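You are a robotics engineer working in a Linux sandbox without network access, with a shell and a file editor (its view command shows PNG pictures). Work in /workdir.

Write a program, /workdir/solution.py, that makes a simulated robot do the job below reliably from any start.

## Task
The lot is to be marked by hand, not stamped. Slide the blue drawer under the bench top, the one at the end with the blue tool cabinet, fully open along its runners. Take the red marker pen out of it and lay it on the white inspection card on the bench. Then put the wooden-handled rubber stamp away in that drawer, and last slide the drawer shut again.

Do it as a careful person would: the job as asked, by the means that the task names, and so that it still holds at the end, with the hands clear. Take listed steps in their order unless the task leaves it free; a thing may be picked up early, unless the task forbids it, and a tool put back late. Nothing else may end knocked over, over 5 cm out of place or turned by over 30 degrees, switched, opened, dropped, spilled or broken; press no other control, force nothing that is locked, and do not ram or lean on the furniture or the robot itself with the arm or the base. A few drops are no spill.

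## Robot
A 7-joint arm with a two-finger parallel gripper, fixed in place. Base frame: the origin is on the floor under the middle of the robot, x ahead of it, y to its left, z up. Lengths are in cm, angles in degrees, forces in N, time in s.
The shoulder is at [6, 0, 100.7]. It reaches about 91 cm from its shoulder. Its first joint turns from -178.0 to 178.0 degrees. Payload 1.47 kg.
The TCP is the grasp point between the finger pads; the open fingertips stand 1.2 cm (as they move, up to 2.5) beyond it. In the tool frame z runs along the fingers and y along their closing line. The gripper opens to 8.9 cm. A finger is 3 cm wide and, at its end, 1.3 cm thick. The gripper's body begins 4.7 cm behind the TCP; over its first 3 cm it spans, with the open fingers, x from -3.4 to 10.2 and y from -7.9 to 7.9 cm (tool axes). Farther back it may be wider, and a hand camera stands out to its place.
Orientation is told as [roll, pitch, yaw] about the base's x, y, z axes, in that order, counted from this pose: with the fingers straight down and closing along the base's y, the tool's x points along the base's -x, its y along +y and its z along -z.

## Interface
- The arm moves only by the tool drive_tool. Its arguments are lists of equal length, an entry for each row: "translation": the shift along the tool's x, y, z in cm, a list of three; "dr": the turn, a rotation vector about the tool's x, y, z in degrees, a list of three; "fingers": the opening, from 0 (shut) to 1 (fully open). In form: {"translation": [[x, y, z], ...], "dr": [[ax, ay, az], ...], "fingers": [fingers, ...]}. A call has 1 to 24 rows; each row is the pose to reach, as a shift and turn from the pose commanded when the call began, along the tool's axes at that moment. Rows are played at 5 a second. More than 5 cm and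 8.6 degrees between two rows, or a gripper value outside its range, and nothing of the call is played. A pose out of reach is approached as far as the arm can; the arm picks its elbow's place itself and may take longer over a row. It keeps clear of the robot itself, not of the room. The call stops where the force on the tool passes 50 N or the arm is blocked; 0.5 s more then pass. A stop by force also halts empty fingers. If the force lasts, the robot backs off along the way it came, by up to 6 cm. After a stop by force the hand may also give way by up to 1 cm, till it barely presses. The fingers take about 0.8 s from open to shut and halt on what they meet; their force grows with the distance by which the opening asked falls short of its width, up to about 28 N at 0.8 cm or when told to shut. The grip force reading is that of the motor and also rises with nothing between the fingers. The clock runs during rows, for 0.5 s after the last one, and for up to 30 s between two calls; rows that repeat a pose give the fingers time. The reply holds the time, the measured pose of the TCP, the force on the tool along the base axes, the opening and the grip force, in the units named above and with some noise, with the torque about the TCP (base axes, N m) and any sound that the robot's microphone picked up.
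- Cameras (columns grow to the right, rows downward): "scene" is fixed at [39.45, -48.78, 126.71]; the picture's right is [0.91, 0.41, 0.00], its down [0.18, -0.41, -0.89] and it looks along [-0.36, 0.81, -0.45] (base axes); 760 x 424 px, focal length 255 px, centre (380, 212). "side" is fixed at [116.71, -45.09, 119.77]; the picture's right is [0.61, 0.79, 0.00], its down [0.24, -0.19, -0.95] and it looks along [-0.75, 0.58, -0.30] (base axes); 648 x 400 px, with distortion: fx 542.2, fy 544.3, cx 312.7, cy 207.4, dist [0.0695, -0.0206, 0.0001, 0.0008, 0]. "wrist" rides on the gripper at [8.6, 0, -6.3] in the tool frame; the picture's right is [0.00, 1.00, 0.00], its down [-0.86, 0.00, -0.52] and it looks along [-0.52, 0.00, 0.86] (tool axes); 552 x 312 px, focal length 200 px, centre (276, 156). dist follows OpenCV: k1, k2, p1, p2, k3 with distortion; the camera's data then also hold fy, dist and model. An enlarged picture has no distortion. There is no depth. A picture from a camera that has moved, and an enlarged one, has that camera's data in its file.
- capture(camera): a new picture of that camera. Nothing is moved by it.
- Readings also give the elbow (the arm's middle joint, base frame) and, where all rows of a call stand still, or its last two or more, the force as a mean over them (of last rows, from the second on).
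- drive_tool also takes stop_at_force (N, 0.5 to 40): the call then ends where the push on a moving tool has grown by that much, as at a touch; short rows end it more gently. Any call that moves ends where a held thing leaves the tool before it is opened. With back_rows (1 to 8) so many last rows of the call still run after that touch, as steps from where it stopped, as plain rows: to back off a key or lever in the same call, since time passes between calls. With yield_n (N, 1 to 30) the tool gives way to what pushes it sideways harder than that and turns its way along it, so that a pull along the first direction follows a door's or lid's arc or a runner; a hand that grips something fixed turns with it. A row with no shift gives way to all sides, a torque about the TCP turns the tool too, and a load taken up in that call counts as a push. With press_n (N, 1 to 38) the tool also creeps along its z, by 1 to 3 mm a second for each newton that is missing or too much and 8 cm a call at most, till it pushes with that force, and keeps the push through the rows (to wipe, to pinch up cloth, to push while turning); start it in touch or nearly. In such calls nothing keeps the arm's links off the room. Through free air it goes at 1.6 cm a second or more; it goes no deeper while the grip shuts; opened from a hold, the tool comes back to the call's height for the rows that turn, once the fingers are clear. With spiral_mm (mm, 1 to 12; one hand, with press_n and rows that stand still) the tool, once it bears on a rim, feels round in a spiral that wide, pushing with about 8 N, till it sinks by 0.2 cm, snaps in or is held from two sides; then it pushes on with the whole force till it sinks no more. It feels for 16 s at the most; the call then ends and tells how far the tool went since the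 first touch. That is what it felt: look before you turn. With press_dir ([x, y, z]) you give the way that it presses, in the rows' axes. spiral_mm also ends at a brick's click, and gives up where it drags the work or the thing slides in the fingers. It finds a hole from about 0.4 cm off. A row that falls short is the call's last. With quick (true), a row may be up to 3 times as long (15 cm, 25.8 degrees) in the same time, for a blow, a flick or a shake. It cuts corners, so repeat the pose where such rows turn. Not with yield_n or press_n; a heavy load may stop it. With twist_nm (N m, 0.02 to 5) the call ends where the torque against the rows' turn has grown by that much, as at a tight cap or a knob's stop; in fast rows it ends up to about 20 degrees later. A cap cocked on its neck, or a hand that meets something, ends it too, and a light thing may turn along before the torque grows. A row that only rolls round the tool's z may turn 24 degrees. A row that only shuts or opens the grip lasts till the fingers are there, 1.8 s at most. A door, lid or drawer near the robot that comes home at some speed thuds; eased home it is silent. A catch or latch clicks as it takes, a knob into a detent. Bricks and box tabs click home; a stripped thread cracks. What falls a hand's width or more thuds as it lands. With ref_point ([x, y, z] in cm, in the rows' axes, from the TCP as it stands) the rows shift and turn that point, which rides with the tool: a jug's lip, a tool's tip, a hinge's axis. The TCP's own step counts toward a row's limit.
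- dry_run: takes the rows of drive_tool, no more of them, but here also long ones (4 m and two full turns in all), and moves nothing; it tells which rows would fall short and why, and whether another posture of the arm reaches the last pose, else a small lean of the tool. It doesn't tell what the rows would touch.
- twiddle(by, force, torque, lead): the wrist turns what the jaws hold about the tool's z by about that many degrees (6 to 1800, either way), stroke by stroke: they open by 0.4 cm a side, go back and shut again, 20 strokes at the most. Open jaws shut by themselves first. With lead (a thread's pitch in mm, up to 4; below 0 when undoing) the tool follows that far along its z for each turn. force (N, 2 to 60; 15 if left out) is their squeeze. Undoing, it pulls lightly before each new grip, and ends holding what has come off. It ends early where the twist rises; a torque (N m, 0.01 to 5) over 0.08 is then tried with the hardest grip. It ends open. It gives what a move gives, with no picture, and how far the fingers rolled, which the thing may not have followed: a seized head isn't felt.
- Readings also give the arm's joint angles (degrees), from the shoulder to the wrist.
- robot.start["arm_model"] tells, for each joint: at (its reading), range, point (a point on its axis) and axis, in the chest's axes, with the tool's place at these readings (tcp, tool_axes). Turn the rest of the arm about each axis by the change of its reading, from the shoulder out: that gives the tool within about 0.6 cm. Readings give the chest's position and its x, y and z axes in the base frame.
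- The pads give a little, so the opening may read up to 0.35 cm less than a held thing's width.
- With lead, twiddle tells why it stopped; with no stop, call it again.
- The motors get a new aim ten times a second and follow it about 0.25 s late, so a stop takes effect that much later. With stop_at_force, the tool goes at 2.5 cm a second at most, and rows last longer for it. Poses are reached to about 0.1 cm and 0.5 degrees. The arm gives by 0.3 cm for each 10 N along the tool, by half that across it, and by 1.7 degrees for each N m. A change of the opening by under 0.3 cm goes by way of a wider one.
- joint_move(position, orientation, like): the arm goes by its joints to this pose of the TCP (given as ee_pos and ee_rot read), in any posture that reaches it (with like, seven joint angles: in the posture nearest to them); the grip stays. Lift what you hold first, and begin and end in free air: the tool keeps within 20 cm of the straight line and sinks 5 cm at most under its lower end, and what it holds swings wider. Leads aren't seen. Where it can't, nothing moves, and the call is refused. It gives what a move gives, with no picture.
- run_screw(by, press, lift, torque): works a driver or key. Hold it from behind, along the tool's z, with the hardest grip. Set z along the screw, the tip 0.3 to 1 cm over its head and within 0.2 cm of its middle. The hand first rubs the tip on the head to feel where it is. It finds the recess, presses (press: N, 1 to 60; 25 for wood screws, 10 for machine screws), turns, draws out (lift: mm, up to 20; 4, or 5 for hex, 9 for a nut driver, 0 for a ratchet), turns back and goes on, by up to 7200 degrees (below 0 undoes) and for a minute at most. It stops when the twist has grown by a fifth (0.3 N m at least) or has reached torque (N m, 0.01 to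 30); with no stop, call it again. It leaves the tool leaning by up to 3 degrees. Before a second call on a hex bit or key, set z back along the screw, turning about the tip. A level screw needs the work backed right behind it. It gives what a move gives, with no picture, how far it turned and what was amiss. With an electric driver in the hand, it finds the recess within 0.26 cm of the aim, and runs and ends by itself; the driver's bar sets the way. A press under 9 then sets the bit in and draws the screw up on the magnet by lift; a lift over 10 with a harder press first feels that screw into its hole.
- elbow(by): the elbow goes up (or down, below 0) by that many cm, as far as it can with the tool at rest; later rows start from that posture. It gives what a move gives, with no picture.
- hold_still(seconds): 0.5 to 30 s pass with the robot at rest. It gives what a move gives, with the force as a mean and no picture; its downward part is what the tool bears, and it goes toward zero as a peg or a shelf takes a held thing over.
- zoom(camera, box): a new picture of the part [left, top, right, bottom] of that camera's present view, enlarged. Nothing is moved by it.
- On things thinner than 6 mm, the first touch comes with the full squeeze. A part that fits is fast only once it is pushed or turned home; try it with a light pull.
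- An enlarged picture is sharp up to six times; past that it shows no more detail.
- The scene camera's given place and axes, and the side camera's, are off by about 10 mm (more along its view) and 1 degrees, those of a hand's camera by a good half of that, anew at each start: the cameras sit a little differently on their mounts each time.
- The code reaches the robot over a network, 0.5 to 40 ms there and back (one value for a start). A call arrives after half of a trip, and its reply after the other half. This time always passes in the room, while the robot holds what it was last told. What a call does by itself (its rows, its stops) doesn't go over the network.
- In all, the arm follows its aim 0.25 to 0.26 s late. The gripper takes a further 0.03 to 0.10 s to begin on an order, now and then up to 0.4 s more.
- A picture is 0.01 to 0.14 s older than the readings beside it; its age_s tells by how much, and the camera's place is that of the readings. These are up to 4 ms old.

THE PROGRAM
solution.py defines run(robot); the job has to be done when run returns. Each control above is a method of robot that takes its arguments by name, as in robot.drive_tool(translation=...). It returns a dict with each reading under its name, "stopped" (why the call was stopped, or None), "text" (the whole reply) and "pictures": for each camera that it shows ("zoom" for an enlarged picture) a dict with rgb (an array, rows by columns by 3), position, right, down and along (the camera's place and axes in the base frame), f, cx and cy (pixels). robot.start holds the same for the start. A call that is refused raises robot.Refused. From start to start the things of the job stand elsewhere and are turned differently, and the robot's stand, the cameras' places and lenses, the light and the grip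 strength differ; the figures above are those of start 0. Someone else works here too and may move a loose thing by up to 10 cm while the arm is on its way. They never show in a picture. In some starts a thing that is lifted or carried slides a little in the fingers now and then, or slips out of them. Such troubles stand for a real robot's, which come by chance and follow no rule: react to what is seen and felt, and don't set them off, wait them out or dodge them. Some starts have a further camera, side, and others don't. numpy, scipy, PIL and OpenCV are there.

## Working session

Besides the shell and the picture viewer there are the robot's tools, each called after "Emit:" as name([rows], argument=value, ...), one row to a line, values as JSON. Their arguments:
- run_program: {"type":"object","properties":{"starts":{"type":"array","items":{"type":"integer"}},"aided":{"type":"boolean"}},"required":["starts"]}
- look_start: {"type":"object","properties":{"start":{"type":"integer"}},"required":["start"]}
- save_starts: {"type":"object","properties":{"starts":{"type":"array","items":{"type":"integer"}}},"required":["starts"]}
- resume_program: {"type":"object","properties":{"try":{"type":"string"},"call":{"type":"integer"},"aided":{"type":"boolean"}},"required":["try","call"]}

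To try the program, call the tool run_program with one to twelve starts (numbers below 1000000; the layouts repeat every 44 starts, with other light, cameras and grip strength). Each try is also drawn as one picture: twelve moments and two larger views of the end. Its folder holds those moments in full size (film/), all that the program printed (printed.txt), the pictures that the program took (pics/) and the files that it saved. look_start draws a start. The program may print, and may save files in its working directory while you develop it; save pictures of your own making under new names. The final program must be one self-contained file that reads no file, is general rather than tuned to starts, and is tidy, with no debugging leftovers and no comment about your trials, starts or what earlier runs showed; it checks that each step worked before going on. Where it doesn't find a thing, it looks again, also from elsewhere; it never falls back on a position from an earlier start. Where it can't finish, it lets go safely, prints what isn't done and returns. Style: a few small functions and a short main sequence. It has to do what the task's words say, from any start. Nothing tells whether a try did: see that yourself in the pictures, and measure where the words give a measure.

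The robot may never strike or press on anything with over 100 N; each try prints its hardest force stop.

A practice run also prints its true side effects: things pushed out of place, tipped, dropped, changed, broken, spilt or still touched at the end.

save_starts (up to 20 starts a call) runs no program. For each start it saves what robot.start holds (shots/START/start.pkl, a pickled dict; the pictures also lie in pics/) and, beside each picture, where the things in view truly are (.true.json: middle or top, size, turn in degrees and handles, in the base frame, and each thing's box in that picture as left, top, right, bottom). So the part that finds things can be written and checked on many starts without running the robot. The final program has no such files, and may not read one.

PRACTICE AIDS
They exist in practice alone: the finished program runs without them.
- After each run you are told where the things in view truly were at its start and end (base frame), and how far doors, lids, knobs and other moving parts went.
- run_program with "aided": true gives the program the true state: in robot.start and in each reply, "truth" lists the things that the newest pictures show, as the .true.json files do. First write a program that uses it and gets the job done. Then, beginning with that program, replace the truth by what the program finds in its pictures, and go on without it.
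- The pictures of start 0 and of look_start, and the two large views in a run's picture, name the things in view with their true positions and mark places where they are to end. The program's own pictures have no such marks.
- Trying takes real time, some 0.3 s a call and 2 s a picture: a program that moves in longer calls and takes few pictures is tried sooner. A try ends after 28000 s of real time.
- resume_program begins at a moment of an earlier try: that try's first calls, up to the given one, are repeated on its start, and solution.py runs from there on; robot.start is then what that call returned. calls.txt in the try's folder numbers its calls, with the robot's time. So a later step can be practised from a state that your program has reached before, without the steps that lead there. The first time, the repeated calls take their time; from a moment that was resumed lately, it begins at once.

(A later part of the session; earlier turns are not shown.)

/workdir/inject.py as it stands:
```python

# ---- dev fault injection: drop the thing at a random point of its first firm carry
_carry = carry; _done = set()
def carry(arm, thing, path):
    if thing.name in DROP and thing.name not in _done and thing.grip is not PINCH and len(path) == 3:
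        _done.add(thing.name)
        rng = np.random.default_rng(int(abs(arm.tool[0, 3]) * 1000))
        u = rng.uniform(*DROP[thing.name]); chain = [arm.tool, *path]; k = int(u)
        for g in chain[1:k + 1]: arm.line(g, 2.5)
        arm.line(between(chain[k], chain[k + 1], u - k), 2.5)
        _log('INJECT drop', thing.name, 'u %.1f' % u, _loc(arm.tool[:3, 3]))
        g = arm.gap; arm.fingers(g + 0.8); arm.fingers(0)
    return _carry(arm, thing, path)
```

View /workdir/v/a.png

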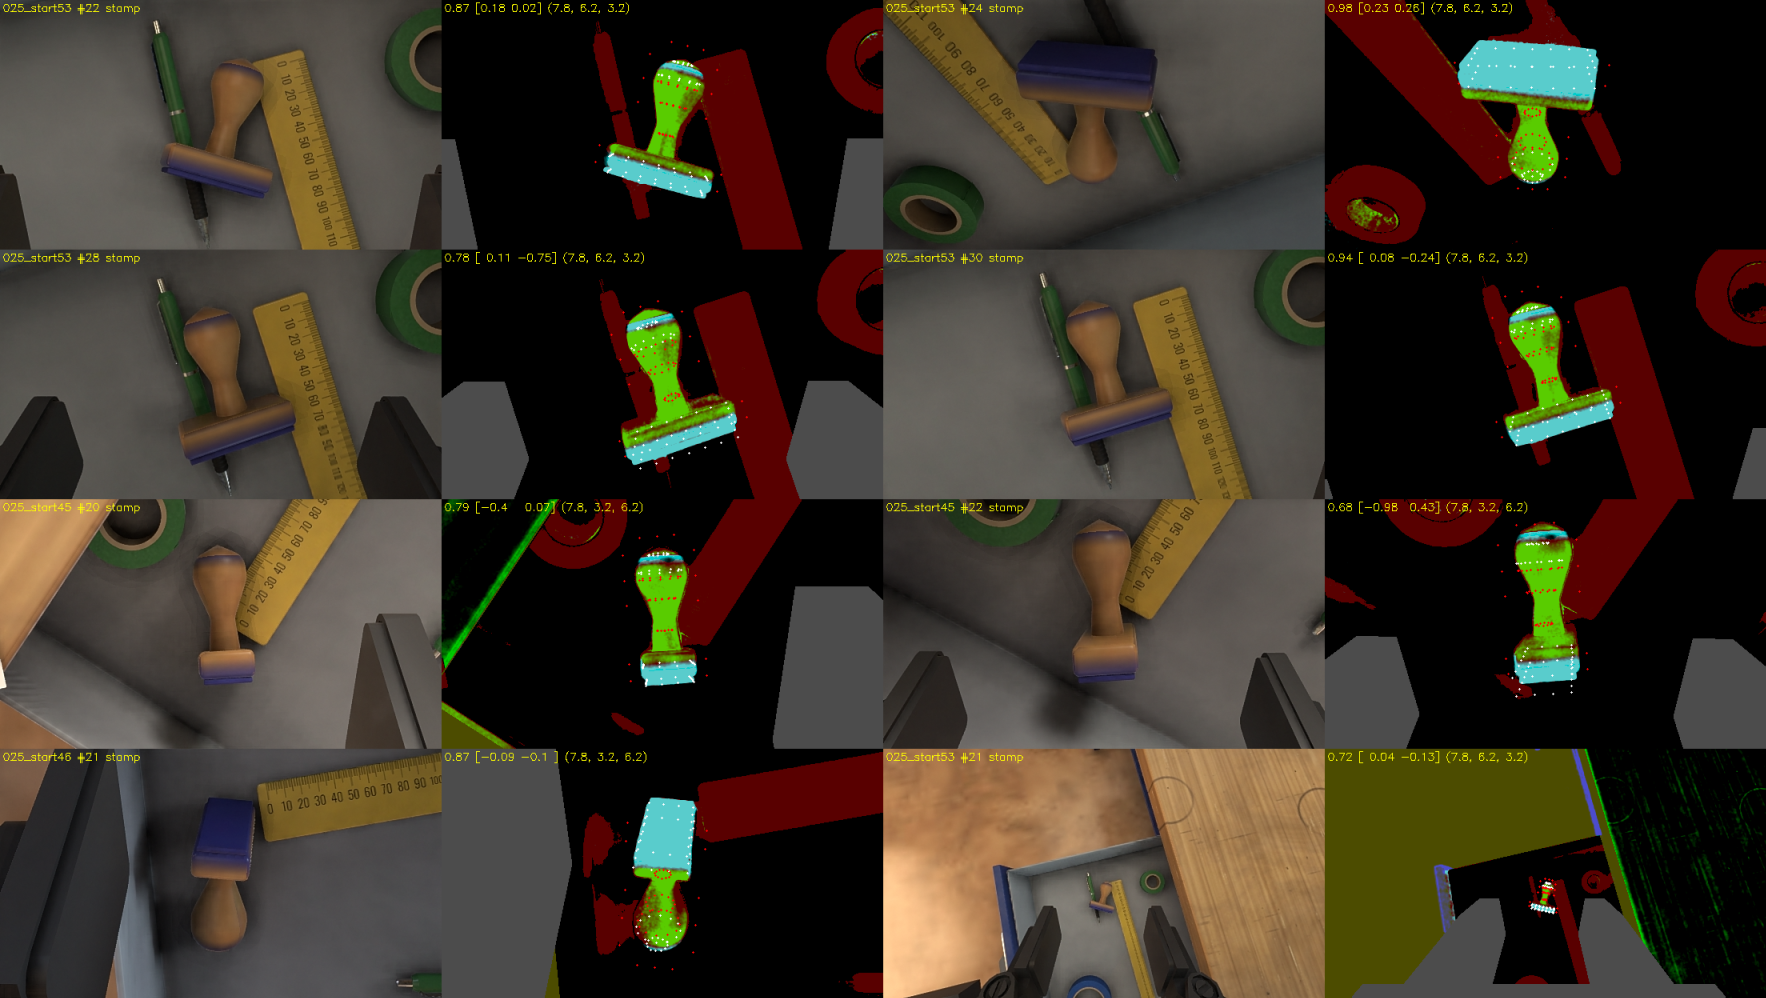

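```bash
cd /workdir && wc -l main.py harness.py inject.py && sed -n 1,420p main.py
```

```text
 1220 main.py
   72 harness.py
   13 inject.py
 1305 total
"""Opens the bench drawer, lays the marker on the card, puts the stamp away and shuts the drawer.

Lengths are in cm and angles in degrees. A pose or frame is a 4x4 matrix in the base frame.
"""
import itertools
from dataclasses import dataclass

import cv2
import numpy as np
from scipy import ndimage, optimize, spatial
from scipy.spatial.transform import Rotation

X, Y, UP = np.eye(3)

# The robot.
FINGERS_DOWN = np.diag([-1.0, 1.0, -1.0])
FULL_GAP = 8.85
SHOULDER = np.array([6.0, 0.0, 100.7])
OWN_STAND = [((-14, -11, 0), (17, 20, 74)), ((0, -6, 0), (12, 6, 108)), ((-12, 11, 0), (-5, 19, 160))]

# The bench's build: heights, and distances from the middle of the drawer's handle.
BENCH_Z, HANDLE_Z, FLOOR_Z = 85.0, 74.5, 69.4
EDGE_Y, WALL_Y, WALL_X = 1.4, 5.75, 22.4
RUNNER_LENGTH, BAR_WIDTH, BAR_OPENING = 38.0, 1.2, 3.6


class Trouble(Exception):
    """A step cannot be finished."""


# ---------------------------------------------------------------- geometry

def unit(v):
    return np.asarray(v, float) / np.linalg.norm(v, axis=-1, keepdims=True)


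def heading(degrees):
    return np.array([np.cos(np.radians(degrees)), np.sin(np.radians(degrees)), 0.0])


def bearing(v):
    return np.degrees(np.arctan2(v[..., 1], v[..., 0]))


def ramp(values, zero, one):
    return np.clip((values - zero) / (one - zero), 0, 1)


def turn(axis, degrees):
    return Rotation.from_rotvec(unit(axis) * degrees, degrees=True).as_matrix()


def pose(place, axes=np.eye(3)):
    result = np.eye(4)
    result[:3, :3], result[:3, 3] = axes, place
    return result


def shifted(poses, by):
    result = np.array(poses)
    result[..., :3, 3] += by
    return result


def backed(tools, distance):
    """The tool poses drawn back along the fingers."""
    return shifted(tools, -distance * tools[..., :3, 2])


def pad_upward(tools):
    """The steepest way up in the plane of the finger pads."""
    return unit(UP - tools[..., 2, 1:2] * tools[..., :3, 1])


def withdrawn(tools, distance):
    """The tool poses drawn up and back, so that the fingers slide off what lies between them."""
    return shifted(tools, distance * unit(pad_upward(tools) - 0.55 * tools[..., :3, 2]))


def at_least(poses, height):
    return shifted(poses, np.maximum(0, height - poses[..., 2, 3:]) * UP)


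def apply(poses, points):
    return points @ np.swapaxes(poses[..., :3, :3], -1, -2) + poses[..., None, :3, 3]


def spin_between(start, end):
    return Rotation.from_matrix(np.swapaxes(start[..., :3, :3], -1, -2) @ end[..., :3, :3]).as_rotvec(degrees=True)


def apart(start, end):
    """How far two poses differ, with six degrees counting as a centimetre."""
    return np.linalg.norm((end - start)[..., :3, 3], axis=-1) + np.linalg.norm(spin_between(start, end), axis=-1) / 6


def between(start, end, share):
    """The poses that share of the way along straight moves from start to end."""
    result = start + share * (end - start)
    result[..., :3, :3] = start[..., :3, :3] @ Rotation.from_rotvec(share * spin_between(start, end), degrees=True).as_matrix()
    return result


def dots(xs, ys, zs):
    return np.array(list(itertools.product(xs, ys, zs)), float)


def box_edges(low, high, steps):
    """Points along the edges of a box."""
    counts = np.ceil(np.subtract(high, low) / steps).astype(int) + 1
    points = dots(*map(np.linspace, low, high, counts))
    return points[((points == low) | (points == high)).sum(1) >= 2]


def box_distance(points, boxes):
    """Distance of each point from the nearest box (low corner, high corner); negative inside."""
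    nearest, columns = np.inf, np.moveaxis(points, -1, 0).astype(np.float32)
    for box in boxes:
        x, y, z = (np.maximum(low - column, column - high) for column, low, high in zip(columns, *box))
        outside = np.sqrt(np.maximum(x, 0) ** 2 + np.maximum(y, 0) ** 2 + np.maximum(z, 0) ** 2)
        nearest = np.minimum(nearest, outside + np.minimum(np.maximum(np.maximum(x, y), z), 0))
    return nearest


# ---------------------------------------------------------------- the hand and the arm

CAMERA = pose((8.6, 0, -6.3), turn(Y, -31.2) @ turn(UP, 90))


def hand_axes(yaw, pitch=0, roll=0):
    """Fingers down with the camera's side toward yaw; pitch swings the fingers that way, roll sideways."""
    return turn(UP, yaw) @ turn(X, roll) @ turn(Y, -pitch) @ np.diag([1.0, -1.0, -1.0])


def finger_reach(gap):
    """How far the fingertips stand beyond the TCP at this opening."""
    return np.sqrt(5.47 ** 2 - (gap / 2 - 0.95) ** 2) - 3.0


def fingertips(gap):
    across = gap / 2 + np.array([0, 0.7, 1.35])
    return dots((-1.5, -0.5, 0.5, 1.5), np.r_[-across, across], [finger_reach(gap)])


def hand_outline(gap):
    """Points on the hand behind its fingertips: fingers, links, body, camera, rear block and wrist."""
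    tip, link = finger_reach(gap), min(7.9, gap / 2 + 4.0)
    parts = [((-1.5, gap / 2, tip - 4), (1.5, gap / 2 + 1.35, tip - 2.2)), ((-1.2, 0, -8), (1.2, link, tip - 4.2)),
             ((-3.4, 0, -9), (3.4, 4.0, -4.7)), ((-3.4, 0, -17), (3.4, 5.6, -9)),
             ((7, 0, -8), (10.2, 1.6, -4.7)), ((-6.3, 0, -12.5), (-5, 2.2, -8)), ((-4, 0, -27), (4, 4, -17))]
    half = np.concatenate([box_edges(low, high, (2, 2, 1 if low[2] > -20 else 3)) for low, high in parts])
    return np.concatenate([half, half[half[:, 1] > 0] * [1, -1, 1]])


class Kinematics:
    """Predicts the arm's postures for many candidate paths at once."""

    def __init__(self, start, distance):
        self.distance = distance
        model, chest = start["arm_model"], np.array(start["chest position"])
        self.zero, (self.low, self.high) = np.array(model["at"]), np.transpose(model["range"])
        self.points, self.axes = model["point"] + chest, unit(model["axis"])
        self.tool = pose(model["tcp"] + chest, np.transpose(model["tool_axes"]))

    def forward(self, joints):
        """The tool's poses, and the places and axes of the joints."""
        link, places, axes = np.tile(np.eye(4), (len(joints), 1, 1)), [], []
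        for point, axis, angles in zip(self.points, self.axes, np.radians(joints - self.zero).T):
            places.append(link[:, :3, :3] @ point + link[:, :3, 3])
            axes.append(link[:, :3, :3] @ axis)
            link[:, :3, :3] = link[:, :3, :3] @ Rotation.from_rotvec(angles[:, None] * axis).as_matrix()
            link[:, :3, 3] = places[-1] - link[:, :3, :3] @ point
        return link @ self.tool, np.stack(places, 1), np.stack(axes, 1)

    def inverse(self, joints, goals, rounds, freedom=np.ones(7)):
        """The nearest postures that reach the goals, and by how much they miss."""
        for _ in range(rounds):
            tools, places, axes = self.forward(joints)
            spin = Rotation.from_matrix(goals[:, :3, :3] @ np.swapaxes(tools[:, :3, :3], 1, 2)).as_rotvec()
            error = np.c_[(goals - tools)[:, :3, 3] / 30, spin]
            effect = np.concatenate([np.cross(axes, tools[:, None, :3, 3] - places) / 30, axes], 2) * freedom[:, None]
            gain = np.linalg.solve(np.swapaxes(effect, 1, 2) @ effect + 1e-4 * np.eye(6), error[..., None])
            step = np.degrees(effect @ gain)[..., 0] * freedom
            joints = np.clip(joints + step / np.maximum(1, np.abs(step).max(1, keepdims=True) / 20), self.low, self.high)
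        return joints, 30 * np.linalg.norm(error, axis=1)

    def elbow_up(self, goals, swivel):
        """Postures with the elbow high that reach the goals."""
        joints = np.tile([0.0, 15, swivel, 95, 0, 60, 0], (len(goals), 1))
        joints[:, 0] = bearing(backed(goals, 20)[:, :3, 3] - SHOULDER) - swivel / 2
        twist = np.swapaxes(self.forward(joints)[0], 1, 2)[:, :3, :3] @ goals[:, :3, :3]
        joints[:, 6] = np.degrees(np.arctan2(twist[:, 1, 0] - twist[:, 0, 1], twist[:, 0, 0] + twist[:, 1, 1]))
        return self.inverse(joints, goals, 25, np.array([1, 1, 0.15, 1, 1, 1, 1]))[0]

    def strain(self, joints):
        """Grows near joint limits, full stretch, a low elbow, the robot's stand and the bench; infinite beyond them."""
        tools, places, axes = self.forward(joints)
        elbow, wrist, flange = places[:, 3], places[:, 5], places[:, 6]
        hand = apply(tools, np.array([[0, 0, 0], [6, 0, -6], [0, 0, -12], [0, 0, -25]]))
        spine = np.concatenate([hand, np.stack([elbow, (elbow + wrist) / 2, wrist], 1)], 1)
        housings = np.stack([wrist - 6 * axes[:, 5], wrist, wrist + 6 * axes[:, 5], (wrist + flange) / 2,
                             (elbow + 2 * wrist) / 3], 1)
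        slack = np.c_[(np.minimum(joints - self.low, self.high - joints) - 3) / 25, (joints[:, 3] - 27) / 25,
                      (box_distance(spine, OWN_STAND) - 7) / 8, (elbow[:, 2] - 97) / 15,
                      (self.distance(housings).min(1) - 6.8) / 4]
        return np.where(slack.min(1) > 0, (np.clip(1 - slack, 0, 1) ** 2).sum(1), np.inf)

    def follow(self, joints, paths):
        """The worst strain along each path of straight moves, begun in these postures."""
        joints, miss = self.inverse(joints, paths[:, 0], 3)
        worst = np.where(miss < 0.2, self.strain(joints), np.inf)
        for leg in range(paths.shape[1] - 1):
            start, end = paths[:, leg], paths[:, leg + 1]
            steps = int(apart(start, end).max() / 6) + 1
            for share in np.arange(1, steps + 1) / steps:
                alive = np.isfinite(worst)
                if not alive.any():
                    return worst
                moved, miss = self.inverse(joints[alive], between(start[alive], end[alive], share), 4)
                smooth = (miss < 0.2) & (np.abs(moved - joints[alive]).max(1) < 50)
                worst[alive] = np.maximum(worst[alive], np.where(smooth, self.strain(moved), np.inf))
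                joints[alive] = moved
        return worst

    def choose(self, paths, costs, joints=None):
        """The cost, index and first posture of the best path; with joints, every path begins in that posture."""
        usable, best = np.flatnonzero(np.isfinite(costs)), (np.inf, None, None)
        for swivel in () if not len(usable) else (0, -45, 45) if joints is None else (0,):
            begin = self.elbow_up(paths[usable, 0], swivel) if joints is None else np.tile(joints, (len(usable), 1))
            totals = self.follow(begin, paths[usable]) + costs[usable] + abs(swivel) / 150
            if totals.min() < best[0]:
                best = (totals.min(), usable[totals.argmin()], begin[totals.argmin()])
        return best


class Arm:
    """The robot with its latest readings, what it holds and what is known of the bench."""

    def __init__(self, robot):
        self.robot, self.reading = robot, robot.start
        self.model = Kinematics(robot.start, self.distance)
        self.opening = FULL_GAP
        self.mount_error = np.zeros(6)
        self.load = np.zeros((0, 3))
        self.bench = None

    @property
    def tool(self):
        spin = Rotation.from_euler("xyz", self.reading["ee_rot"], degrees=True).as_matrix()
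        return pose(self.reading["ee_pos"], spin @ FINGERS_DOWN)

    @property
    def joints(self):
        return np.array(self.reading["joint angles"], float)

    @property
    def gap(self):
        return self.reading["finger_gap"]

    def photo(self):
        return corrected(self.robot.capture(camera="wrist")["pictures"]["wrist"], self.mount_error)

    def close_up(self, picture, point, zoom):
        """An enlarged picture of the part of the present one that shows the point."""
        size = np.array(picture["rgb"].shape[1::-1])
        half = size / 2 / zoom
        middle = np.clip(project(picture, point), half, size - half)
        reply = self.robot.zoom(camera="wrist", box=np.r_[middle - half, middle + half].tolist())
        return corrected(reply["pictures"]["zoom"], self.mount_error, picture)

    def distance(self, points, besides=None):
        """Distance from the furniture and the things on it; till they are known, from a safe height."""
        return self.bench.distance(points, besides) if self.bench else points[..., 2] - 99

    def clearance(self, tools, gap, besides=None):
        """How far the hand stays from everything, in each pose."""
        return self.distance(apply(tools, hand_outline(gap)), besides).min(-1)

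    def line(self, goal, step=3.0, **options):
        """Moves straight to the goal; tells whether it got there without a stop."""
        while True:
            rest, spin = (np.linalg.inv(self.tool) @ goal)[:3, 3], spin_between(self.tool, goal)
            rows = int(max(np.linalg.norm(rest) / step, np.linalg.norm(spin) / 6)) + 1
            shares = np.arange(1, min(rows, 24) + 1)[:, None] / rows
            before = self.tool
            self.reading = self.robot.drive_tool(translation=(shares * rest).tolist(), dr=(shares * spin).tolist(),
                                                 fingers=[self.opening / FULL_GAP] * len(shares), **options)
            if self.reading["stopped"] or rows <= 24 or apart(before, self.tool) < 1:
                return rows <= 24 and not self.reading["stopped"]

    def fingers(self, opening, **options):
        self.opening = opening
        self.reading = self.robot.drive_tool(translation=[[0, 0, 0]] * 2, dr=[[0, 0, 0]] * 2,
                                             fingers=[opening / FULL_GAP] * 2, **options)

    def raised(self, joints, height):
        """A posture like this one with the hand higher and nearer to the shoulder."""
        tool = self.model.forward(joints[None])[0]
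        offset = (tool[0, :3, 3] - SHOULDER) * [1, 1, 0]
        pull = max(0, np.linalg.norm(offset) - 55) * 0.6 * unit(offset)
        return self.model.inverse(joints[None], shifted(at_least(tool, height), -pull), 20)[0][0]

    def routes(self, joints):
        """Chains of postures that lead to this one, the clearest first."""
        routes = [[self.joints, joints]]
        for height in (100, 110, 120):
            leave, arrive = self.raised(self.joints, height), self.raised(joints, height)
            routes += [[self.joints, *via, joints] for via in ([leave], [arrive], [leave, arrive])]

        def tightness(route):
            way = np.concatenate([np.linspace(a, b, 20) for a, b in zip(route, route[1:])])
            free = self.clearance(self.model.forward(way)[0], self.opening)
            return max(0, min(7, free[0] - 0.5, free[-1] - 0.5) - free.min()) + 3 * np.isinf(self.model.strain(way)).mean()

        return sorted(routes, key=tightness)

    def travel(self, joints):
        """Goes to a posture by the joints; tells whether it got there."""
        for attempt in range(3):
            route = self.routes(joints)[attempt]
            try:
                for start, end in zip(route, route[1:]):
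                    for posture in np.linspace(start, end, int(np.abs((end - start)[:6]).max() / 45) + 2)[1:]:
                        tool = self.model.forward(posture[None])[0][0]
                        angles = Rotation.from_matrix(tool[:3, :3] @ FINGERS_DOWN).as_euler("xyz", degrees=True)
                        self.reading = self.robot.joint_move(position=tool[:3, 3].tolist(), orientation=angles.tolist(),
                                                             like=posture.tolist())
                        if self.reading["stopped"]:
                            raise Trouble("the arm met something on its way")
                return True
            except self.robot.Refused:
                continue
        return False

    def view(self, eye, target, wide):
        """Brings the hand camera to the eye, or near it, with the target in its picture and wide running across it."""
        tools, costs = [], []
        for pull, spin in itertools.product((0, 0.1, 0.2, 0.35, 0.5), range(0, 360, 20)):
            place = eye + pull * (SHOULDER - eye) * [1, 1, 0]
            along = unit(target - place)
            right = turn(along, spin) @ unit(np.cross(along, UP + 1e-3 * X))
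            tools.append(pose(place, np.c_[right, np.cross(along, right), along] @ turn(X, -8)) @ np.linalg.inv(CAMERA))
            costs.append(8 * pull + 1.5 - 1.5 * (right @ wide) ** 2 + apart(self.tool, tools[-1]) / 150)
        tools = np.array(tools)
        _, _, joints = self.model.choose(tools[:, None], np.where(self.clearance(tools, self.opening) > 4, costs, np.inf))
        return joints is not None and self.travel(joints)


# ---------------------------------------------------------------- pictures

def corrected(picture, error, whole=None):
    """The picture with its camera shifted and turned by the error of its mount."""
    camera = pose(picture["position"], np.c_[picture["right"], picture["down"], picture["along"]])
    mount = camera if whole is None else whole["mount"]
    camera = mount @ pose(error[:3], Rotation.from_rotvec(error[3:], degrees=True).as_matrix()) @ np.linalg.inv(mount) @ camera
    return dict(picture, mount=mount, position=camera[:3, 3], right=camera[:3, 0], down=camera[:3, 1], along=camera[:3, 2])


def project(picture, points):
    offset = points - picture["position"]
    depth = np.maximum(offset @ picture["along"], 1e-3)[..., None]
    return offset @ np.c_[picture["right"], picture["down"]] / depth * picture["f"] + [picture["cx"] - 0.5, picture["cy"] - 0.5]


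def ground(picture, pixels, height):
    """Where the pixels' rays meet the level plane at this height."""
    slopes = (np.asarray(pixels) + 0.5 - [picture["cx"], picture["cy"]]) / picture["f"]
    rays = picture["along"] + slopes @ np.array([picture["right"], picture["down"]])
    return picture["position"] + rays * (height - picture["position"][2]) / np.minimum(rays[..., 2:], -1e-3)


def sample(picture, image, points):
    """The image's values where the points show; not a number outside the picture."""
    pixels = np.clip(project(picture, points), -9, 9999).astype(np.float32)
    return cv2.remap(np.float32(image), np.array(pixels, ndmin=3), None, cv2.INTER_LINEAR,
                     borderValue=np.nan).reshape(points.shape[:-1])


def blueness(picture):
    red, _, blue = np.float32(picture["rgb"]).transpose(2, 0, 1)
    return (blue - red) / (blue + red + 8)


# ---------------------------------------------------------------- the bench

class Bench:
    """The bench's frame (x to the right, y into it, from under the shut drawer's handle) and what is on it."""

    def __init__(self, handle, inward):
        self.set_frame(handle, inward)
        self.out = 0.0
        self.wood = None
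        self.things = []
        self.clutter = {BENCH_Z: np.zeros((1, 3)), FLOOR_Z: np.zeros((1, 3))}

    def set_frame(self, handle, inward):
        self.right, self.inward = np.cross(inward, UP), inward
        self.frame = pose(handle * [1, 1, 0], np.c_[self.right, inward, UP])

    def point(self, x, y, z):
        return self.frame[:3] @ [x, y, z, 1]

    def local(self, points):
        return (points - self.frame[:3, 3]) @ self.frame[:3, :3]

    def grid(self, low, high, height, step):
        """Points on a level rectangle; rows run along the bench."""
        xs, ys = np.meshgrid(np.arange(low[0], high[0], step), np.arange(low[1], high[1], step))
        return xs[..., None] * self.right + ys[..., None] * self.inward + self.point(0, 0, height)

    def extent(self, level):
        """The corners of the working part of the bench top, or of the open part of the drawer's floor."""
        return ((-56, EDGE_Y), (36.5, 55)) if level == BENCH_Z else ((-WALL_X, WALL_Y - self.out), (WALL_X, EDGE_Y))

    def over(self, level, points):
        (low, high), flat = self.extent(level), self.local(points)[..., :2]
        return ((flat > low) & (flat < high)).all(-1)

    def level_seen(self, picture):
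        """For each pixel the level at which it looks: the bench top, the inside of the drawer, or 0."""
```

```bash
cd /workdir && sed -n 420,830p main.py
```

```text
        """For each pixel the level at which it looks: the bench top, the inside of the drawer, or 0."""
        pixels = np.indices(picture["rgb"].shape[:2])[::-1].transpose(1, 2, 0)
        top = ground(picture, pixels, BENCH_Z)
        into = self.over(FLOOR_Z, ground(picture, pixels, 80.5)) & (self.local(top)[..., 1] < EDGE_Y)
        return np.where(self.over(BENCH_Z, top), BENCH_Z, np.where(into, FLOOR_Z, 0))

    def distance(self, points, besides=None):
        """Distance from the bench, its surroundings, the drawer and, with a margin, the job's things on the bench top."""
        wall = WALL_Y - self.out
        solids = [((-150, EDGE_Y, 80.5), (42, 80, BENCH_Z)), ((-150, 52, 80), (42, 80, 110)), ((45, -5, 0), (130, 80, 100)),
                  ((-150, 25, 80), (-65, 80, 102)), ((-24, wall - 2.75, 65), (24, wall - 0.65, 80.5)),
                  ((-23, wall - 2, 65), (23, wall, 79)), ((-23, wall, 65), (23, 50, FLOOR_Z)),
                  ((-26, wall, 65), (-WALL_X, 50, 79)), ((WALL_X, wall, 65), (26, 50, 79))]
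        nearest = box_distance(self.local(points), solids)
        for thing in self.things:
            if thing is not besides and thing.shape and thing.level == BENCH_Z:
                nearest = np.minimum(nearest, 0.8 * thing.distance(points) - 0.6)
        return nearest

    def room(self, level, points, besides):
        """Level distance of the points from whatever else lies on that level."""
        others = self.clutter[level][besides.distance(self.clutter[level]) > 0.3]
        return spatial.cKDTree(others[:, :2]).query(points[..., :2])[0]


def bench_inward(pictures):
    """The level direction into the bench, square to its edges and grain, and how clearly it stands out."""
    ends, lengths = [], []
    for picture in pictures:
        lines = cv2.createLineSegmentDetector().detect(cv2.cvtColor(picture["rgb"], cv2.COLOR_RGB2GRAY))[0]
        lines = np.zeros((0, 2, 2)) if lines is None else lines.reshape(-1, 2, 2)
        ends.append(ground(picture, lines, BENCH_Z))
        lengths.append(np.linalg.norm(lines[:, 1] - lines[:, 0], axis=1))
    ends, lengths = np.concatenate(ends), np.concatenate(lengths)
    angles, middles = bearing(ends[:, 1] - ends[:, 0]), ends.mean(1) - SHOULDER
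    tried = np.arange(0, 180, 0.05)
    votes = np.exp(-((angles - tried[:, None] + 90) % 180 - 90) ** 2 / 2) * lengths ** 1.5 * (np.linalg.norm(middles, axis=1) < 130)
    totals = votes.sum(1)
    best = totals.argmax()
    inward = heading(tried[best] + 90)
    rival = totals[np.abs((tried - tried[best] + 90) % 180 - 90) > 10].max()
    return inward * (1 if votes[best] @ middles @ inward > 0 else -1), totals[best] / (rival + 1)


def find_handles(picture, inward):
    """The middles of short bright bars on a blue front with the wooden top above them."""
    ahead = Bench(picture["position"], inward)
    grid, blue = ahead.grid((-90, 8), (90, 100), HANDLE_Z, 0.2), blueness(picture)

    def strip(x, y, z, length):
        return cv2.blur(np.nan_to_num(sample(picture, blue, grid + ahead.frame[:3, :3] @ [x, y, z])), (length * 5, 1))

    front = np.min([strip(-5, 3, 1.5, 8), strip(5, 3, 1.5, 8), strip(-14, 0, 0, 4), strip(14, 0, 0, 4), strip(0, 0, -2, 16)], 0)
    others = np.max([strip(-6, 0, 0, 6), strip(0, 0, 0, 6), strip(6, 0, 0, 6), strip(0, EDGE_Y, 8.5, 40)], 0)
    score = np.where(front > 0.1, front - others, 0)
    return grid[(score == ndimage.maximum_filter(score, 75)) & (score > 0.05)]


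def grain_marks(picture, bench):
    """Marks in the wood of the bench top: their places, pixels and descriptions."""
    grid = bench.grid((-70, 3), (38, 42), BENCH_Z, 0.15)
    flat = sample(picture, picture["rgb"].mean(2), grid)
    marks, looks = cv2.SIFT_create(1500, contrastThreshold=0.005).detectAndCompute(
        np.uint8(np.nan_to_num(flat)), cv2.erode(np.uint8(np.isfinite(flat)), np.ones((9, 9))))
    places = grid[0, 0] + 0.15 * np.reshape([mark.pt for mark in marks], (-1, 2)) @ [bench.right, bench.inward]
    return places, project(picture, places), looks


def mount_error(pictures, bench):
    """The shift and turn of the hand camera that makes the bench top agree in all pictures, and its uncertainty."""
    marked = [(picture, *grain_marks(picture, bench)) for picture in pictures]
    pairs = []
    for (one, places, pixels, looks), (other, places2, pixels2, looks2) in itertools.combinations(marked, 2):
        if min(len(places), len(places2)) > 10:
            found = cv2.BFMatcher().knnMatch(looks, looks2, 2, mask=np.uint8(spatial.distance.cdist(places, places2) < 4))
            same = np.array([(match[0].queryIdx, match[0].trainIdx) for match in found
                             if len(match) == 2 and match[0].distance < min(250, 0.7 * match[1].distance)])
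            if len(same) > 10:
                pairs.append((one, other, pixels[same[:, 0]], pixels2[same[:, 1]]))

    def misses(error):
        return np.concatenate([error / 20] + [(ground(corrected(one, error), pixels, BENCH_Z)
                                               - ground(corrected(other, error), pixels2, BENCH_Z))[:, :2].ravel()
                                              for one, other, pixels, pixels2 in pairs])

    error = np.zeros(6)
    for scale in (1, 0.3, 0.1):
        result = optimize.least_squares(misses, error, loss="cauchy", f_scale=scale)
        error = result.x
    return error, 0.1 * np.sqrt(np.linalg.inv(result.jac.T @ result.jac).diagonal()[:3].max())


# ---------------------------------------------------------------- the loose things

def rings(*profile):
    """Points on level circles, each given by its radius and height."""
    return np.array([radius * heading(angle) + height * UP for radius, height in profile for angle in range(0, 360, 30)])


def ridges(begin, end):
    """Points along the upper half of a lying rod as thick as the marker."""
    return np.array([(x, y, z) for x in np.linspace(begin, end, 7) for y, z in ((-0.65, 1.2), (0, 1.65), (0.65, 1.2))])


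def outline(length, width, height):
    return box_edges((-length / 2, -width / 2, height), (length / 2, width / 2, height), 1.0)


@dataclass
class Grip:
    """A way to grip a thing and carry it."""
    width: float            # of the thing, as the fingers read it
    height: float
    opening: float
    places: tuple = (0,)    # along the thing, the best first
    yaws: tuple = (0, 180)
    leans: tuple = (0,)     # toward one of the fingers
    shut_to: float = 0      # an opening near the width gives a light grip
    lift: float = 4.5


@dataclass(eq=False)
class Shape:
    """One way in which a thing rests, in a frame on its support."""
    size: tuple
    marks: list             # (colour, weight, points that show that colour); the first is searched for
    detail: float = 9       # pixels to the centimetre that it takes to see the marks
    grip: Grip = None

    @property
    def box(self):
        return np.multiply(self.size, (-0.5, -0.5, 0)), np.multiply(self.size, (0.5, 0.5, 1))

    @property
    def corners(self):
        return dots(*zip(*self.box))


@dataclass(eq=False)
class Thing:
    """A loose thing: its possible shapes, the likeliest first, how it was last seen and how it is being gripped."""
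    name: str
    shapes: list
    levels: tuple = (BENCH_Z, FLOOR_Z)
    shape: Shape = None
    frame: np.ndarray = None
    grip: Grip = None
    failed_grips: tuple = ()
    set_down: bool = True   # false from its being lifted till it is lowered on to something

    @property
    def place(self):
        return self.frame[:3, 3]

    @property
    def level(self):
        return BENCH_Z if self.place[2] > 80 else FLOOR_Z

    def distance(self, points):
        return box_distance((points - self.place) @ self.frame[:3, :3], [self.shape.box])


CARD = Shape((12.7, 7.6, 0.2), [("paper", 0.3, dots((-4, -2, 0, 2, 4), (-2, 0, 2), [0.1])),
                                ("paper", 0.7, outline(12.2, 7.1, 0.1)), ("paper", -0.7, outline(13.5, 8.4, 0.1))])
MARKER = Shape((13.5, 2.0, 1.8), [("red", 0.55, ridges(2.3, 6.4)), ("red", 0.2, ridges(-6.5, -6.2)),
                                  ("red", -0.4, outline(7, 3.4, 1.2) + 4.4 * X), ("white", 0.35, ridges(-5.6, 1.6)),
                                  ("white", -0.12, dots(np.arange(-5, 2), (-1.4, 1.4), [0.9]))],
               grip=Grip(1.85, 0.9, 3.0, places=(0, -2, 2, -4, 4), leans=(-10, -5, 0, 5, 10)))
PINCH = Grip(1.6, 1.05, 2.4, places=(3.6, 0, -2), leans=(-33, -30, -26, -20, 20, 26, 30, 33), shut_to=1.2, lift=2.8)
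KNOB = rings((0.45, 3.0), (0.8, 4.8), (1.25, 6.4), (0.6, 7.4))
BLOCK, BAND = np.r_[outline(5.4, 2.2, 1.7), outline(3.6, 1.0, 1.7)], rings((1.4, 6.7), (1.42, 7.0))
STAMP = Shape((6.2, 3.2, 7.8), [("stamp", 0.35, KNOB), ("stamp", 0.35, BLOCK), ("purple", 0.6, BAND),
                                ("purple", -0.5, rings((0.8, 7.6))), ("stamp", -0.7, rings((4.4, 1), (2.4, 6.4)))],
              detail=20, grip=Grip(3.1, 6.2, 5.8, yaws=tuple(range(0, 360, 20))))


def toppled(width, height, slope):
    """The stamp lying on its knob and on one side of its block, which then is this wide and high."""
    frame = pose((2.3, 0, 1.55), turn(Y, 90 + slope) @ turn(UP, 90 * (width > height))) @ pose(-6.3 * UP)
    handle = apply(frame, rings((0.45, 3.0), (0.8, 4.8), (1.2, 6.0)))
    beside = np.r_[dots((0.5, 2, 3.5), (-2.1, 2.1), [1.5]), dots((-3.5, -2.5), np.array([-1, 1]) * (width / 2 + 0.6), [height / 2])]
    return Shape((7.8, width, height), [("stamp", 0.4, apply(frame, KNOB)), ("stamp", 0.3, apply(frame, outline(5.8, 2.8, 1.1))),
                                        ("purple", 0.4, apply(frame, outline(5.6, 2.6, 0.2))), ("purple", -0.4, handle),
                                        ("stamp", -0.5, beside), ("stamp", -0.2, dots([4.5], (-1, 0, 1), [1.5]))],
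                 detail=20, grip=Grip(3.1, 1.55, 5.0, places=(2.3,), leans=(-10, 0, 10)))


STAMP_SHAPES = [STAMP, toppled(6.2, 3.2, 0), toppled(3.2, 6.2, 18)]


def silhouettes(picture, bodies):
    """The pixels that these convex bodies may cover."""
    mask = np.zeros(picture["rgb"].shape[:2], np.uint8)
    for corners in bodies:
        if len(corners):
            cv2.fillConvexPoly(mask, cv2.convexHull(np.int32(np.clip(project(picture, corners), -5000, 5000).round())), 1)
    return cv2.dilate(mask, np.ones((5, 5))) > 0


def hidden(picture, arm):
    """The pixels that the hand and what it holds may cover."""
    half, tip = max(0, arm.gap) / 2, finger_reach(arm.gap)
    finger = np.r_[dots((-1.6, 1.6), (half - 0.1, half + 0.9), [tip + 0.1]), dots([1.6], [half + 1.5], [tip - 1.3]),
                   dots((-1.6, 1.6), (half - 0.1, half + 2), [-2.6])]
    parts = finger, finger * [1, -1, 1], dots([1.6], (-half - 3.5, half + 3.5), (-2.6, -5)), arm.load
    return silhouettes(picture, [apply(arm.tool, part) for part in parts])


def colour_maps(picture, arm):
    """How well each pixel matches the things' colours, judged against the bench top; not a number where unknown."""
    bench, shade = arm.bench, np.log(cv2.GaussianBlur(np.float32(picture["rgb"]), (0, 0), 0.6) + 6)
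    covered = hidden(picture, arm)
    levels = np.where(covered, 0, bench.level_seen(picture))
    if bench.wood is None:
        bench.wood = np.median(shade[levels == BENCH_Z], 0)
    red, green, blue = (shade - bench.wood).transpose(2, 0, 1)
    unusual = np.dstack([shade.min(2), red - green, green - blue])
    for level in np.unique(levels):
        unusual[levels == level] -= np.median(unusual[levels == level], 0)
    span = min(255, int(8 * picture["f"] / max(10, picture["position"][2] - 80)) * 2 + 1)
    grain = np.where((levels == BENCH_Z) & (np.abs(red - green) < 0.15), red - green, 0)
    orange = red - green - (cv2.medianBlur(np.uint8(grain * 800 + 128), span) - 128.0) / 800
    purple = ramp(1.5 * red - 2.5 * green + blue, 0.15, 0.35) * ramp(blue - green, 0.0, 0.15) * ramp(red - green, 0.4, 0.28)
    maps = {"red": ramp(red - green, 0.25, 0.6) * ramp(green - blue, 0.2, 0.0),
            "white": ramp(unusual[..., 0], 0.1, 0.6),
            "paper": ramp(blue - red, 0.2, 0.42) * ramp(red, -0.3, 0.0) * ramp(blue - red, 1.0, 0.8),
            "stamp": np.maximum(purple, ramp(orange, 0.01, 0.08) * ramp(orange, 0.4, 0.28) * ramp(green - blue, 0.55, 0.4)),
            "clutter": (np.abs(unusual) > [0.7, 0.16, 0.22]).any(2), "level": levels}
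    maps = {colour: np.where(levels > 0, values, np.nan) for colour, values in maps.items()}
    return dict(maps, purple=np.where(covered, np.nan, purple))


def note_clutter(picture, maps, bench, things):
    """Renews, for the parts in sight, the points where something other than these things lies."""
    other = maps["clutter"] * ~silhouettes(picture, [apply(thing.frame, thing.shape.corners) for thing in things])
    for level, known in bench.clutter.items():
        grid = bench.grid(*bench.extent(level), level + 0.5, 0.3)
        if grid.size:
            new, old = (np.abs(sample(picture, maps["level"], points) - level) < 0.1 for points in (grid, known))
            bench.clutter[level] = np.r_[known[~old], grid[new & (sample(picture, other, grid) > 0.5)]]


def fit(picture, maps, shape, spots):
    """How well (about 0 to 1) the shape matches the picture somewhere on these spots, and in which frame."""
    def frames(trials):
        result = np.tile(np.eye(4), (len(trials), 1, 1))
        result[:, :3, :3] = Rotation.from_rotvec(trials[:, 3:] * UP, degrees=True).as_matrix()
        result[:, :3, 3] = trials[:, :3] - result[:, :3, :3] @ key
        return result

    def scores(trials):
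        placed = frames(trials)
        return sum(weight * np.nan_to_num(sample(picture, maps[colour], apply(placed, points)), nan=0.3).mean(1)
                   for colour, weight, points in shape.marks)

    colour, _, points = shape.marks[0]
    key = points.mean(0) * [1, 1, 0]
    match = np.nan_to_num(sample(picture, maps[colour], spots[:, None] + points - key)).mean(1)
    trials = np.array([[*spot, yaw] for spot in spots[np.argsort(-match)[:min(400, (match > 0.15).sum())]]
                       for yaw in range(0, 360, 15)])
    if not len(trials):
        return 0, None
    dice = np.random.default_rng(0)
    for spread in (1, 1, 0.7, 0.5, 0.3, 0.2, 0.1):
        kept = trials[np.argsort(-scores(trials))[:30]]
        trials = np.r_[kept, kept.repeat(20, 0) + spread * dice.normal(size=(20 * len(kept), 4)) * [0.5, 0.5, 0, 6]]
    final = scores(trials)
    return final.max(), frames(trials)[final.argmax()]


def well_seen(picture, shape, frames):
    """Whether the shape, in these frames, is seen from steeply enough above and lies within the picture."""
    corners = apply(frames, 0.8 * shape.corners)
    pixels = project(picture, corners)
    steep = unit(picture["position"] - corners)[..., 2].mean(-1) > 0.5
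    return steep & ((pixels > 0) & (pixels < picture["rgb"].shape[1::-1])).all((-1, -2))


def best_match(picture, maps, bench, thing):
    """The score, shape and frame of the thing's best match on the bench top or in the drawer."""
    best = (0, None, None)
    for level in thing.levels:
        grid = bench.grid(*bench.extent(level), level, 1.0).reshape(-1, 3)
        grid = grid[~(np.abs(sample(picture, maps["level"], grid) - level) > 1)] if len(grid) else grid
        grid = grid[unit(picture["position"] - grid)[:, 2] > 0.45]
        for rank, shape in enumerate(thing.shapes) if len(grid) else ():
            score, frame = fit(picture, maps, shape, grid)
            score -= 0.1 * (rank > 0)
            if score > best[0] and bench.over(level, frame[:3, 3]) and well_seen(picture, shape, frame):
                best = (score, shape, frame)
    return best


def convincing(thing, shape, frame):
    """The score that a match needs: less where the thing last was, more far from there."""
    if thing.shape is None:
        return 0.55
    distance = np.linalg.norm(frame[:3, 3] - thing.place)
    return 0.45 if distance < 1 and shape is thing.shape else 0.55 if distance < 13 else 0.62


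def look(arm, *things):
    """Takes a picture from where the hand is; tells which of the things it shows, and notes their places."""
    picture, seen = arm.photo(), set()
    maps = colour_maps(picture, arm)
    for thing in things:
        score, shape, frame = best_match(picture, maps, arm.bench, thing)
        zoom = shape.detail * np.linalg.norm(frame[:3, 3] - picture["position"]) / picture["f"] if score > 0.28 else 0
        if zoom > 1.5:
            detail = arm.close_up(picture, frame[:3, 3] + shape.size[2] / 2 * UP, min(zoom, 5))
            score, shape, frame = best_match(detail, colour_maps(detail, arm), arm.bench, thing)
        if shape and score > convincing(thing, shape, frame):
            thing.shape, thing.frame = shape, frame
            seen.add(thing)
    note_clutter(picture, maps, arm.bench, seen)
    return seen


def locate(arm, *things):
    """Looks for the things from here, where they last were, into the drawer and over the bench, till all are seen."""
    bench = arm.bench
    drawer = [((0, -21, 108), (0, -25, FLOOR_Z)), ((-6, -14, 102), (-4, -12, FLOOR_Z)), ((8, -24, 102), (4, -29, FLOOR_Z))]
    top = [((x, y - 18, 122), (x, y, BENCH_Z)) for x, y in ((-10, 20), (-32, 20), (12, 22), (-25, 36), (-10, 8), (5, 36))]
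    views = [(bench.point(*eye), bench.point(*target)) for eye, target in (drawer if bench.out > 20 else []) + top]
    missing = set(things) - look(arm, *things)
    last = [(thing.place * [1, 1, 0] + 116 * UP - 6 * bench.inward, thing.place) for thing in missing if thing.shape]
    for wide, (eye, target) in itertools.product((bench.right, bench.inward), last + views):
        if missing and arm.view(eye, target, wide):
            missing -= look(arm, *missing)
    if missing:
        raise Trouble(f"I cannot find the {missing.pop().name}")


# ---------------------------------------------------------------- finding the bench and its drawer

def bench_direction(arm, pictures):
    """Looks down around the robot till the bench's edges stand out."""
    for azimuth in (bearing(arm.tool[:3, 3] - SHOULDER), 90, 0, 45, -45, -90):
        inward, clarity = bench_inward(pictures)
        if clarity > 4:
            return inward
        if arm.view(SHOULDER + 42 * heading(azimuth) + 22 * UP, SHOULDER + 58 * heading(azimuth) - 15 * UP, heading(azimuth + 90)):
            pictures.append(arm.photo())
    return bench_inward(pictures)[0]


def beside_cabinet(bench, pictures):
    """Whether the pictures show the blue cabinet just past this drawer's end of the bench."""
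    beyond = bench.grid((52, 20), (66, 44), BENCH_Z, 2)
    blue = np.concatenate([sample(picture, blueness(picture), beyond) for picture in pictures])
    return (blue > 0.1).sum() > 5 + (blue <= 0.1).sum()


def find_bench(arm):
    """Finds the drawer at the cabinet's end from beside the robot; returns the pictures taken on the way."""
    pictures = [arm.photo()]
    inward = bench_direction(arm, pictures)
    right = np.cross(inward, UP)
    for aim, side in itertools.product((0, 35, -35), (36, -36)):
        eye = SHOULDER + side * right + 6 * UP
        if abs(bearing(side * right)) < 100 and arm.view(eye, eye + 50 * inward + aim * right - 32 * UP, right):
            pictures.append(arm.photo())
            for handle in sorted(find_handles(pictures[-1], inward), key=lambda place: -place @ right):
                bench = Bench(handle, inward)
                if not beside_cabinet(bench, pictures) and arm.view(bench.point(10, -5, 124), bench.point(20, 22, BENCH_Z), right):
                    pictures.append(arm.photo())
                if beside_cabinet(bench, pictures):
                    arm.bench = bench
                    return pictures
    raise Trouble("I cannot find the drawer")


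def calibrate(arm, pictures):
    """Takes pictures of the bench top from different sides till the hand camera's mount is known."""
    bench = arm.bench
    for count, (x, y, z, spin) in enumerate(((-30, 8, 118, 60), (-12, 0, 122, 0), (-25, 14, 112, -60), (-5, 10, 115, 90), (-35, 0, 120, 0))):
        if arm.view(bench.point(x, y, z), bench.point(x, 20, BENCH_Z), turn(UP, spin) @ bench.right):
            pictures.append(arm.photo())
        error, doubt = mount_error(pictures, bench) if count else (None, np.inf)
        if doubt < 0.03:
            break
    if doubt > 0.15:
        raise Trouble("I cannot calibrate the hand camera")
    arm.mount_error = error
    bench.set_frame(bench.point(0, 0, 0), bench_inward([corrected(picture, error) for picture in pictures])[0])


def bar_middle(picture, bench, near):
    """The middle of the patch that the handle's bar covers on the blue front."""
    x, y, _ = bench.local(near)
    grid = bench.grid((x - 14, y - 1.5), (x + 14, y + 1.5), HANDLE_Z, 0.1)
    blue = np.nan_to_num(sample(picture, blueness(picture), grid))
    bar = ramp(blue, *np.percentile(blue, 75) * np.array([0.8, 0.5]))
    row = ndimage.center_of_mass(bar[:, 80:200].sum(1))[0]
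    column = ndimage.center_of_mass(bar[round(row):round(row) + 3].sum(0))[0]
    return grid[0, 0] + 0.1 * (column * bench.right + row * bench.inward)


def sight_handle(arm):
    """The middle of the shut drawer's handle, seen from close by; None if it does not show there."""
    bench = arm.bench
    for eye in ((0, -18, 99), (-8, -22, 104), (8, -16, 101), (-16, -26, 102)):
        if arm.view(bench.point(*eye), bench.point(0, 0, HANDLE_Z), bench.right):
            picture = arm.photo()
            for handle in find_handles(picture, bench.inward):
                if np.linalg.norm(handle - bench.point(0, 0, HANDLE_Z)) < 8:
                    return bar_middle(picture, bench, handle)
    return None


# ---------------------------------------------------------------- sliding the drawer
```

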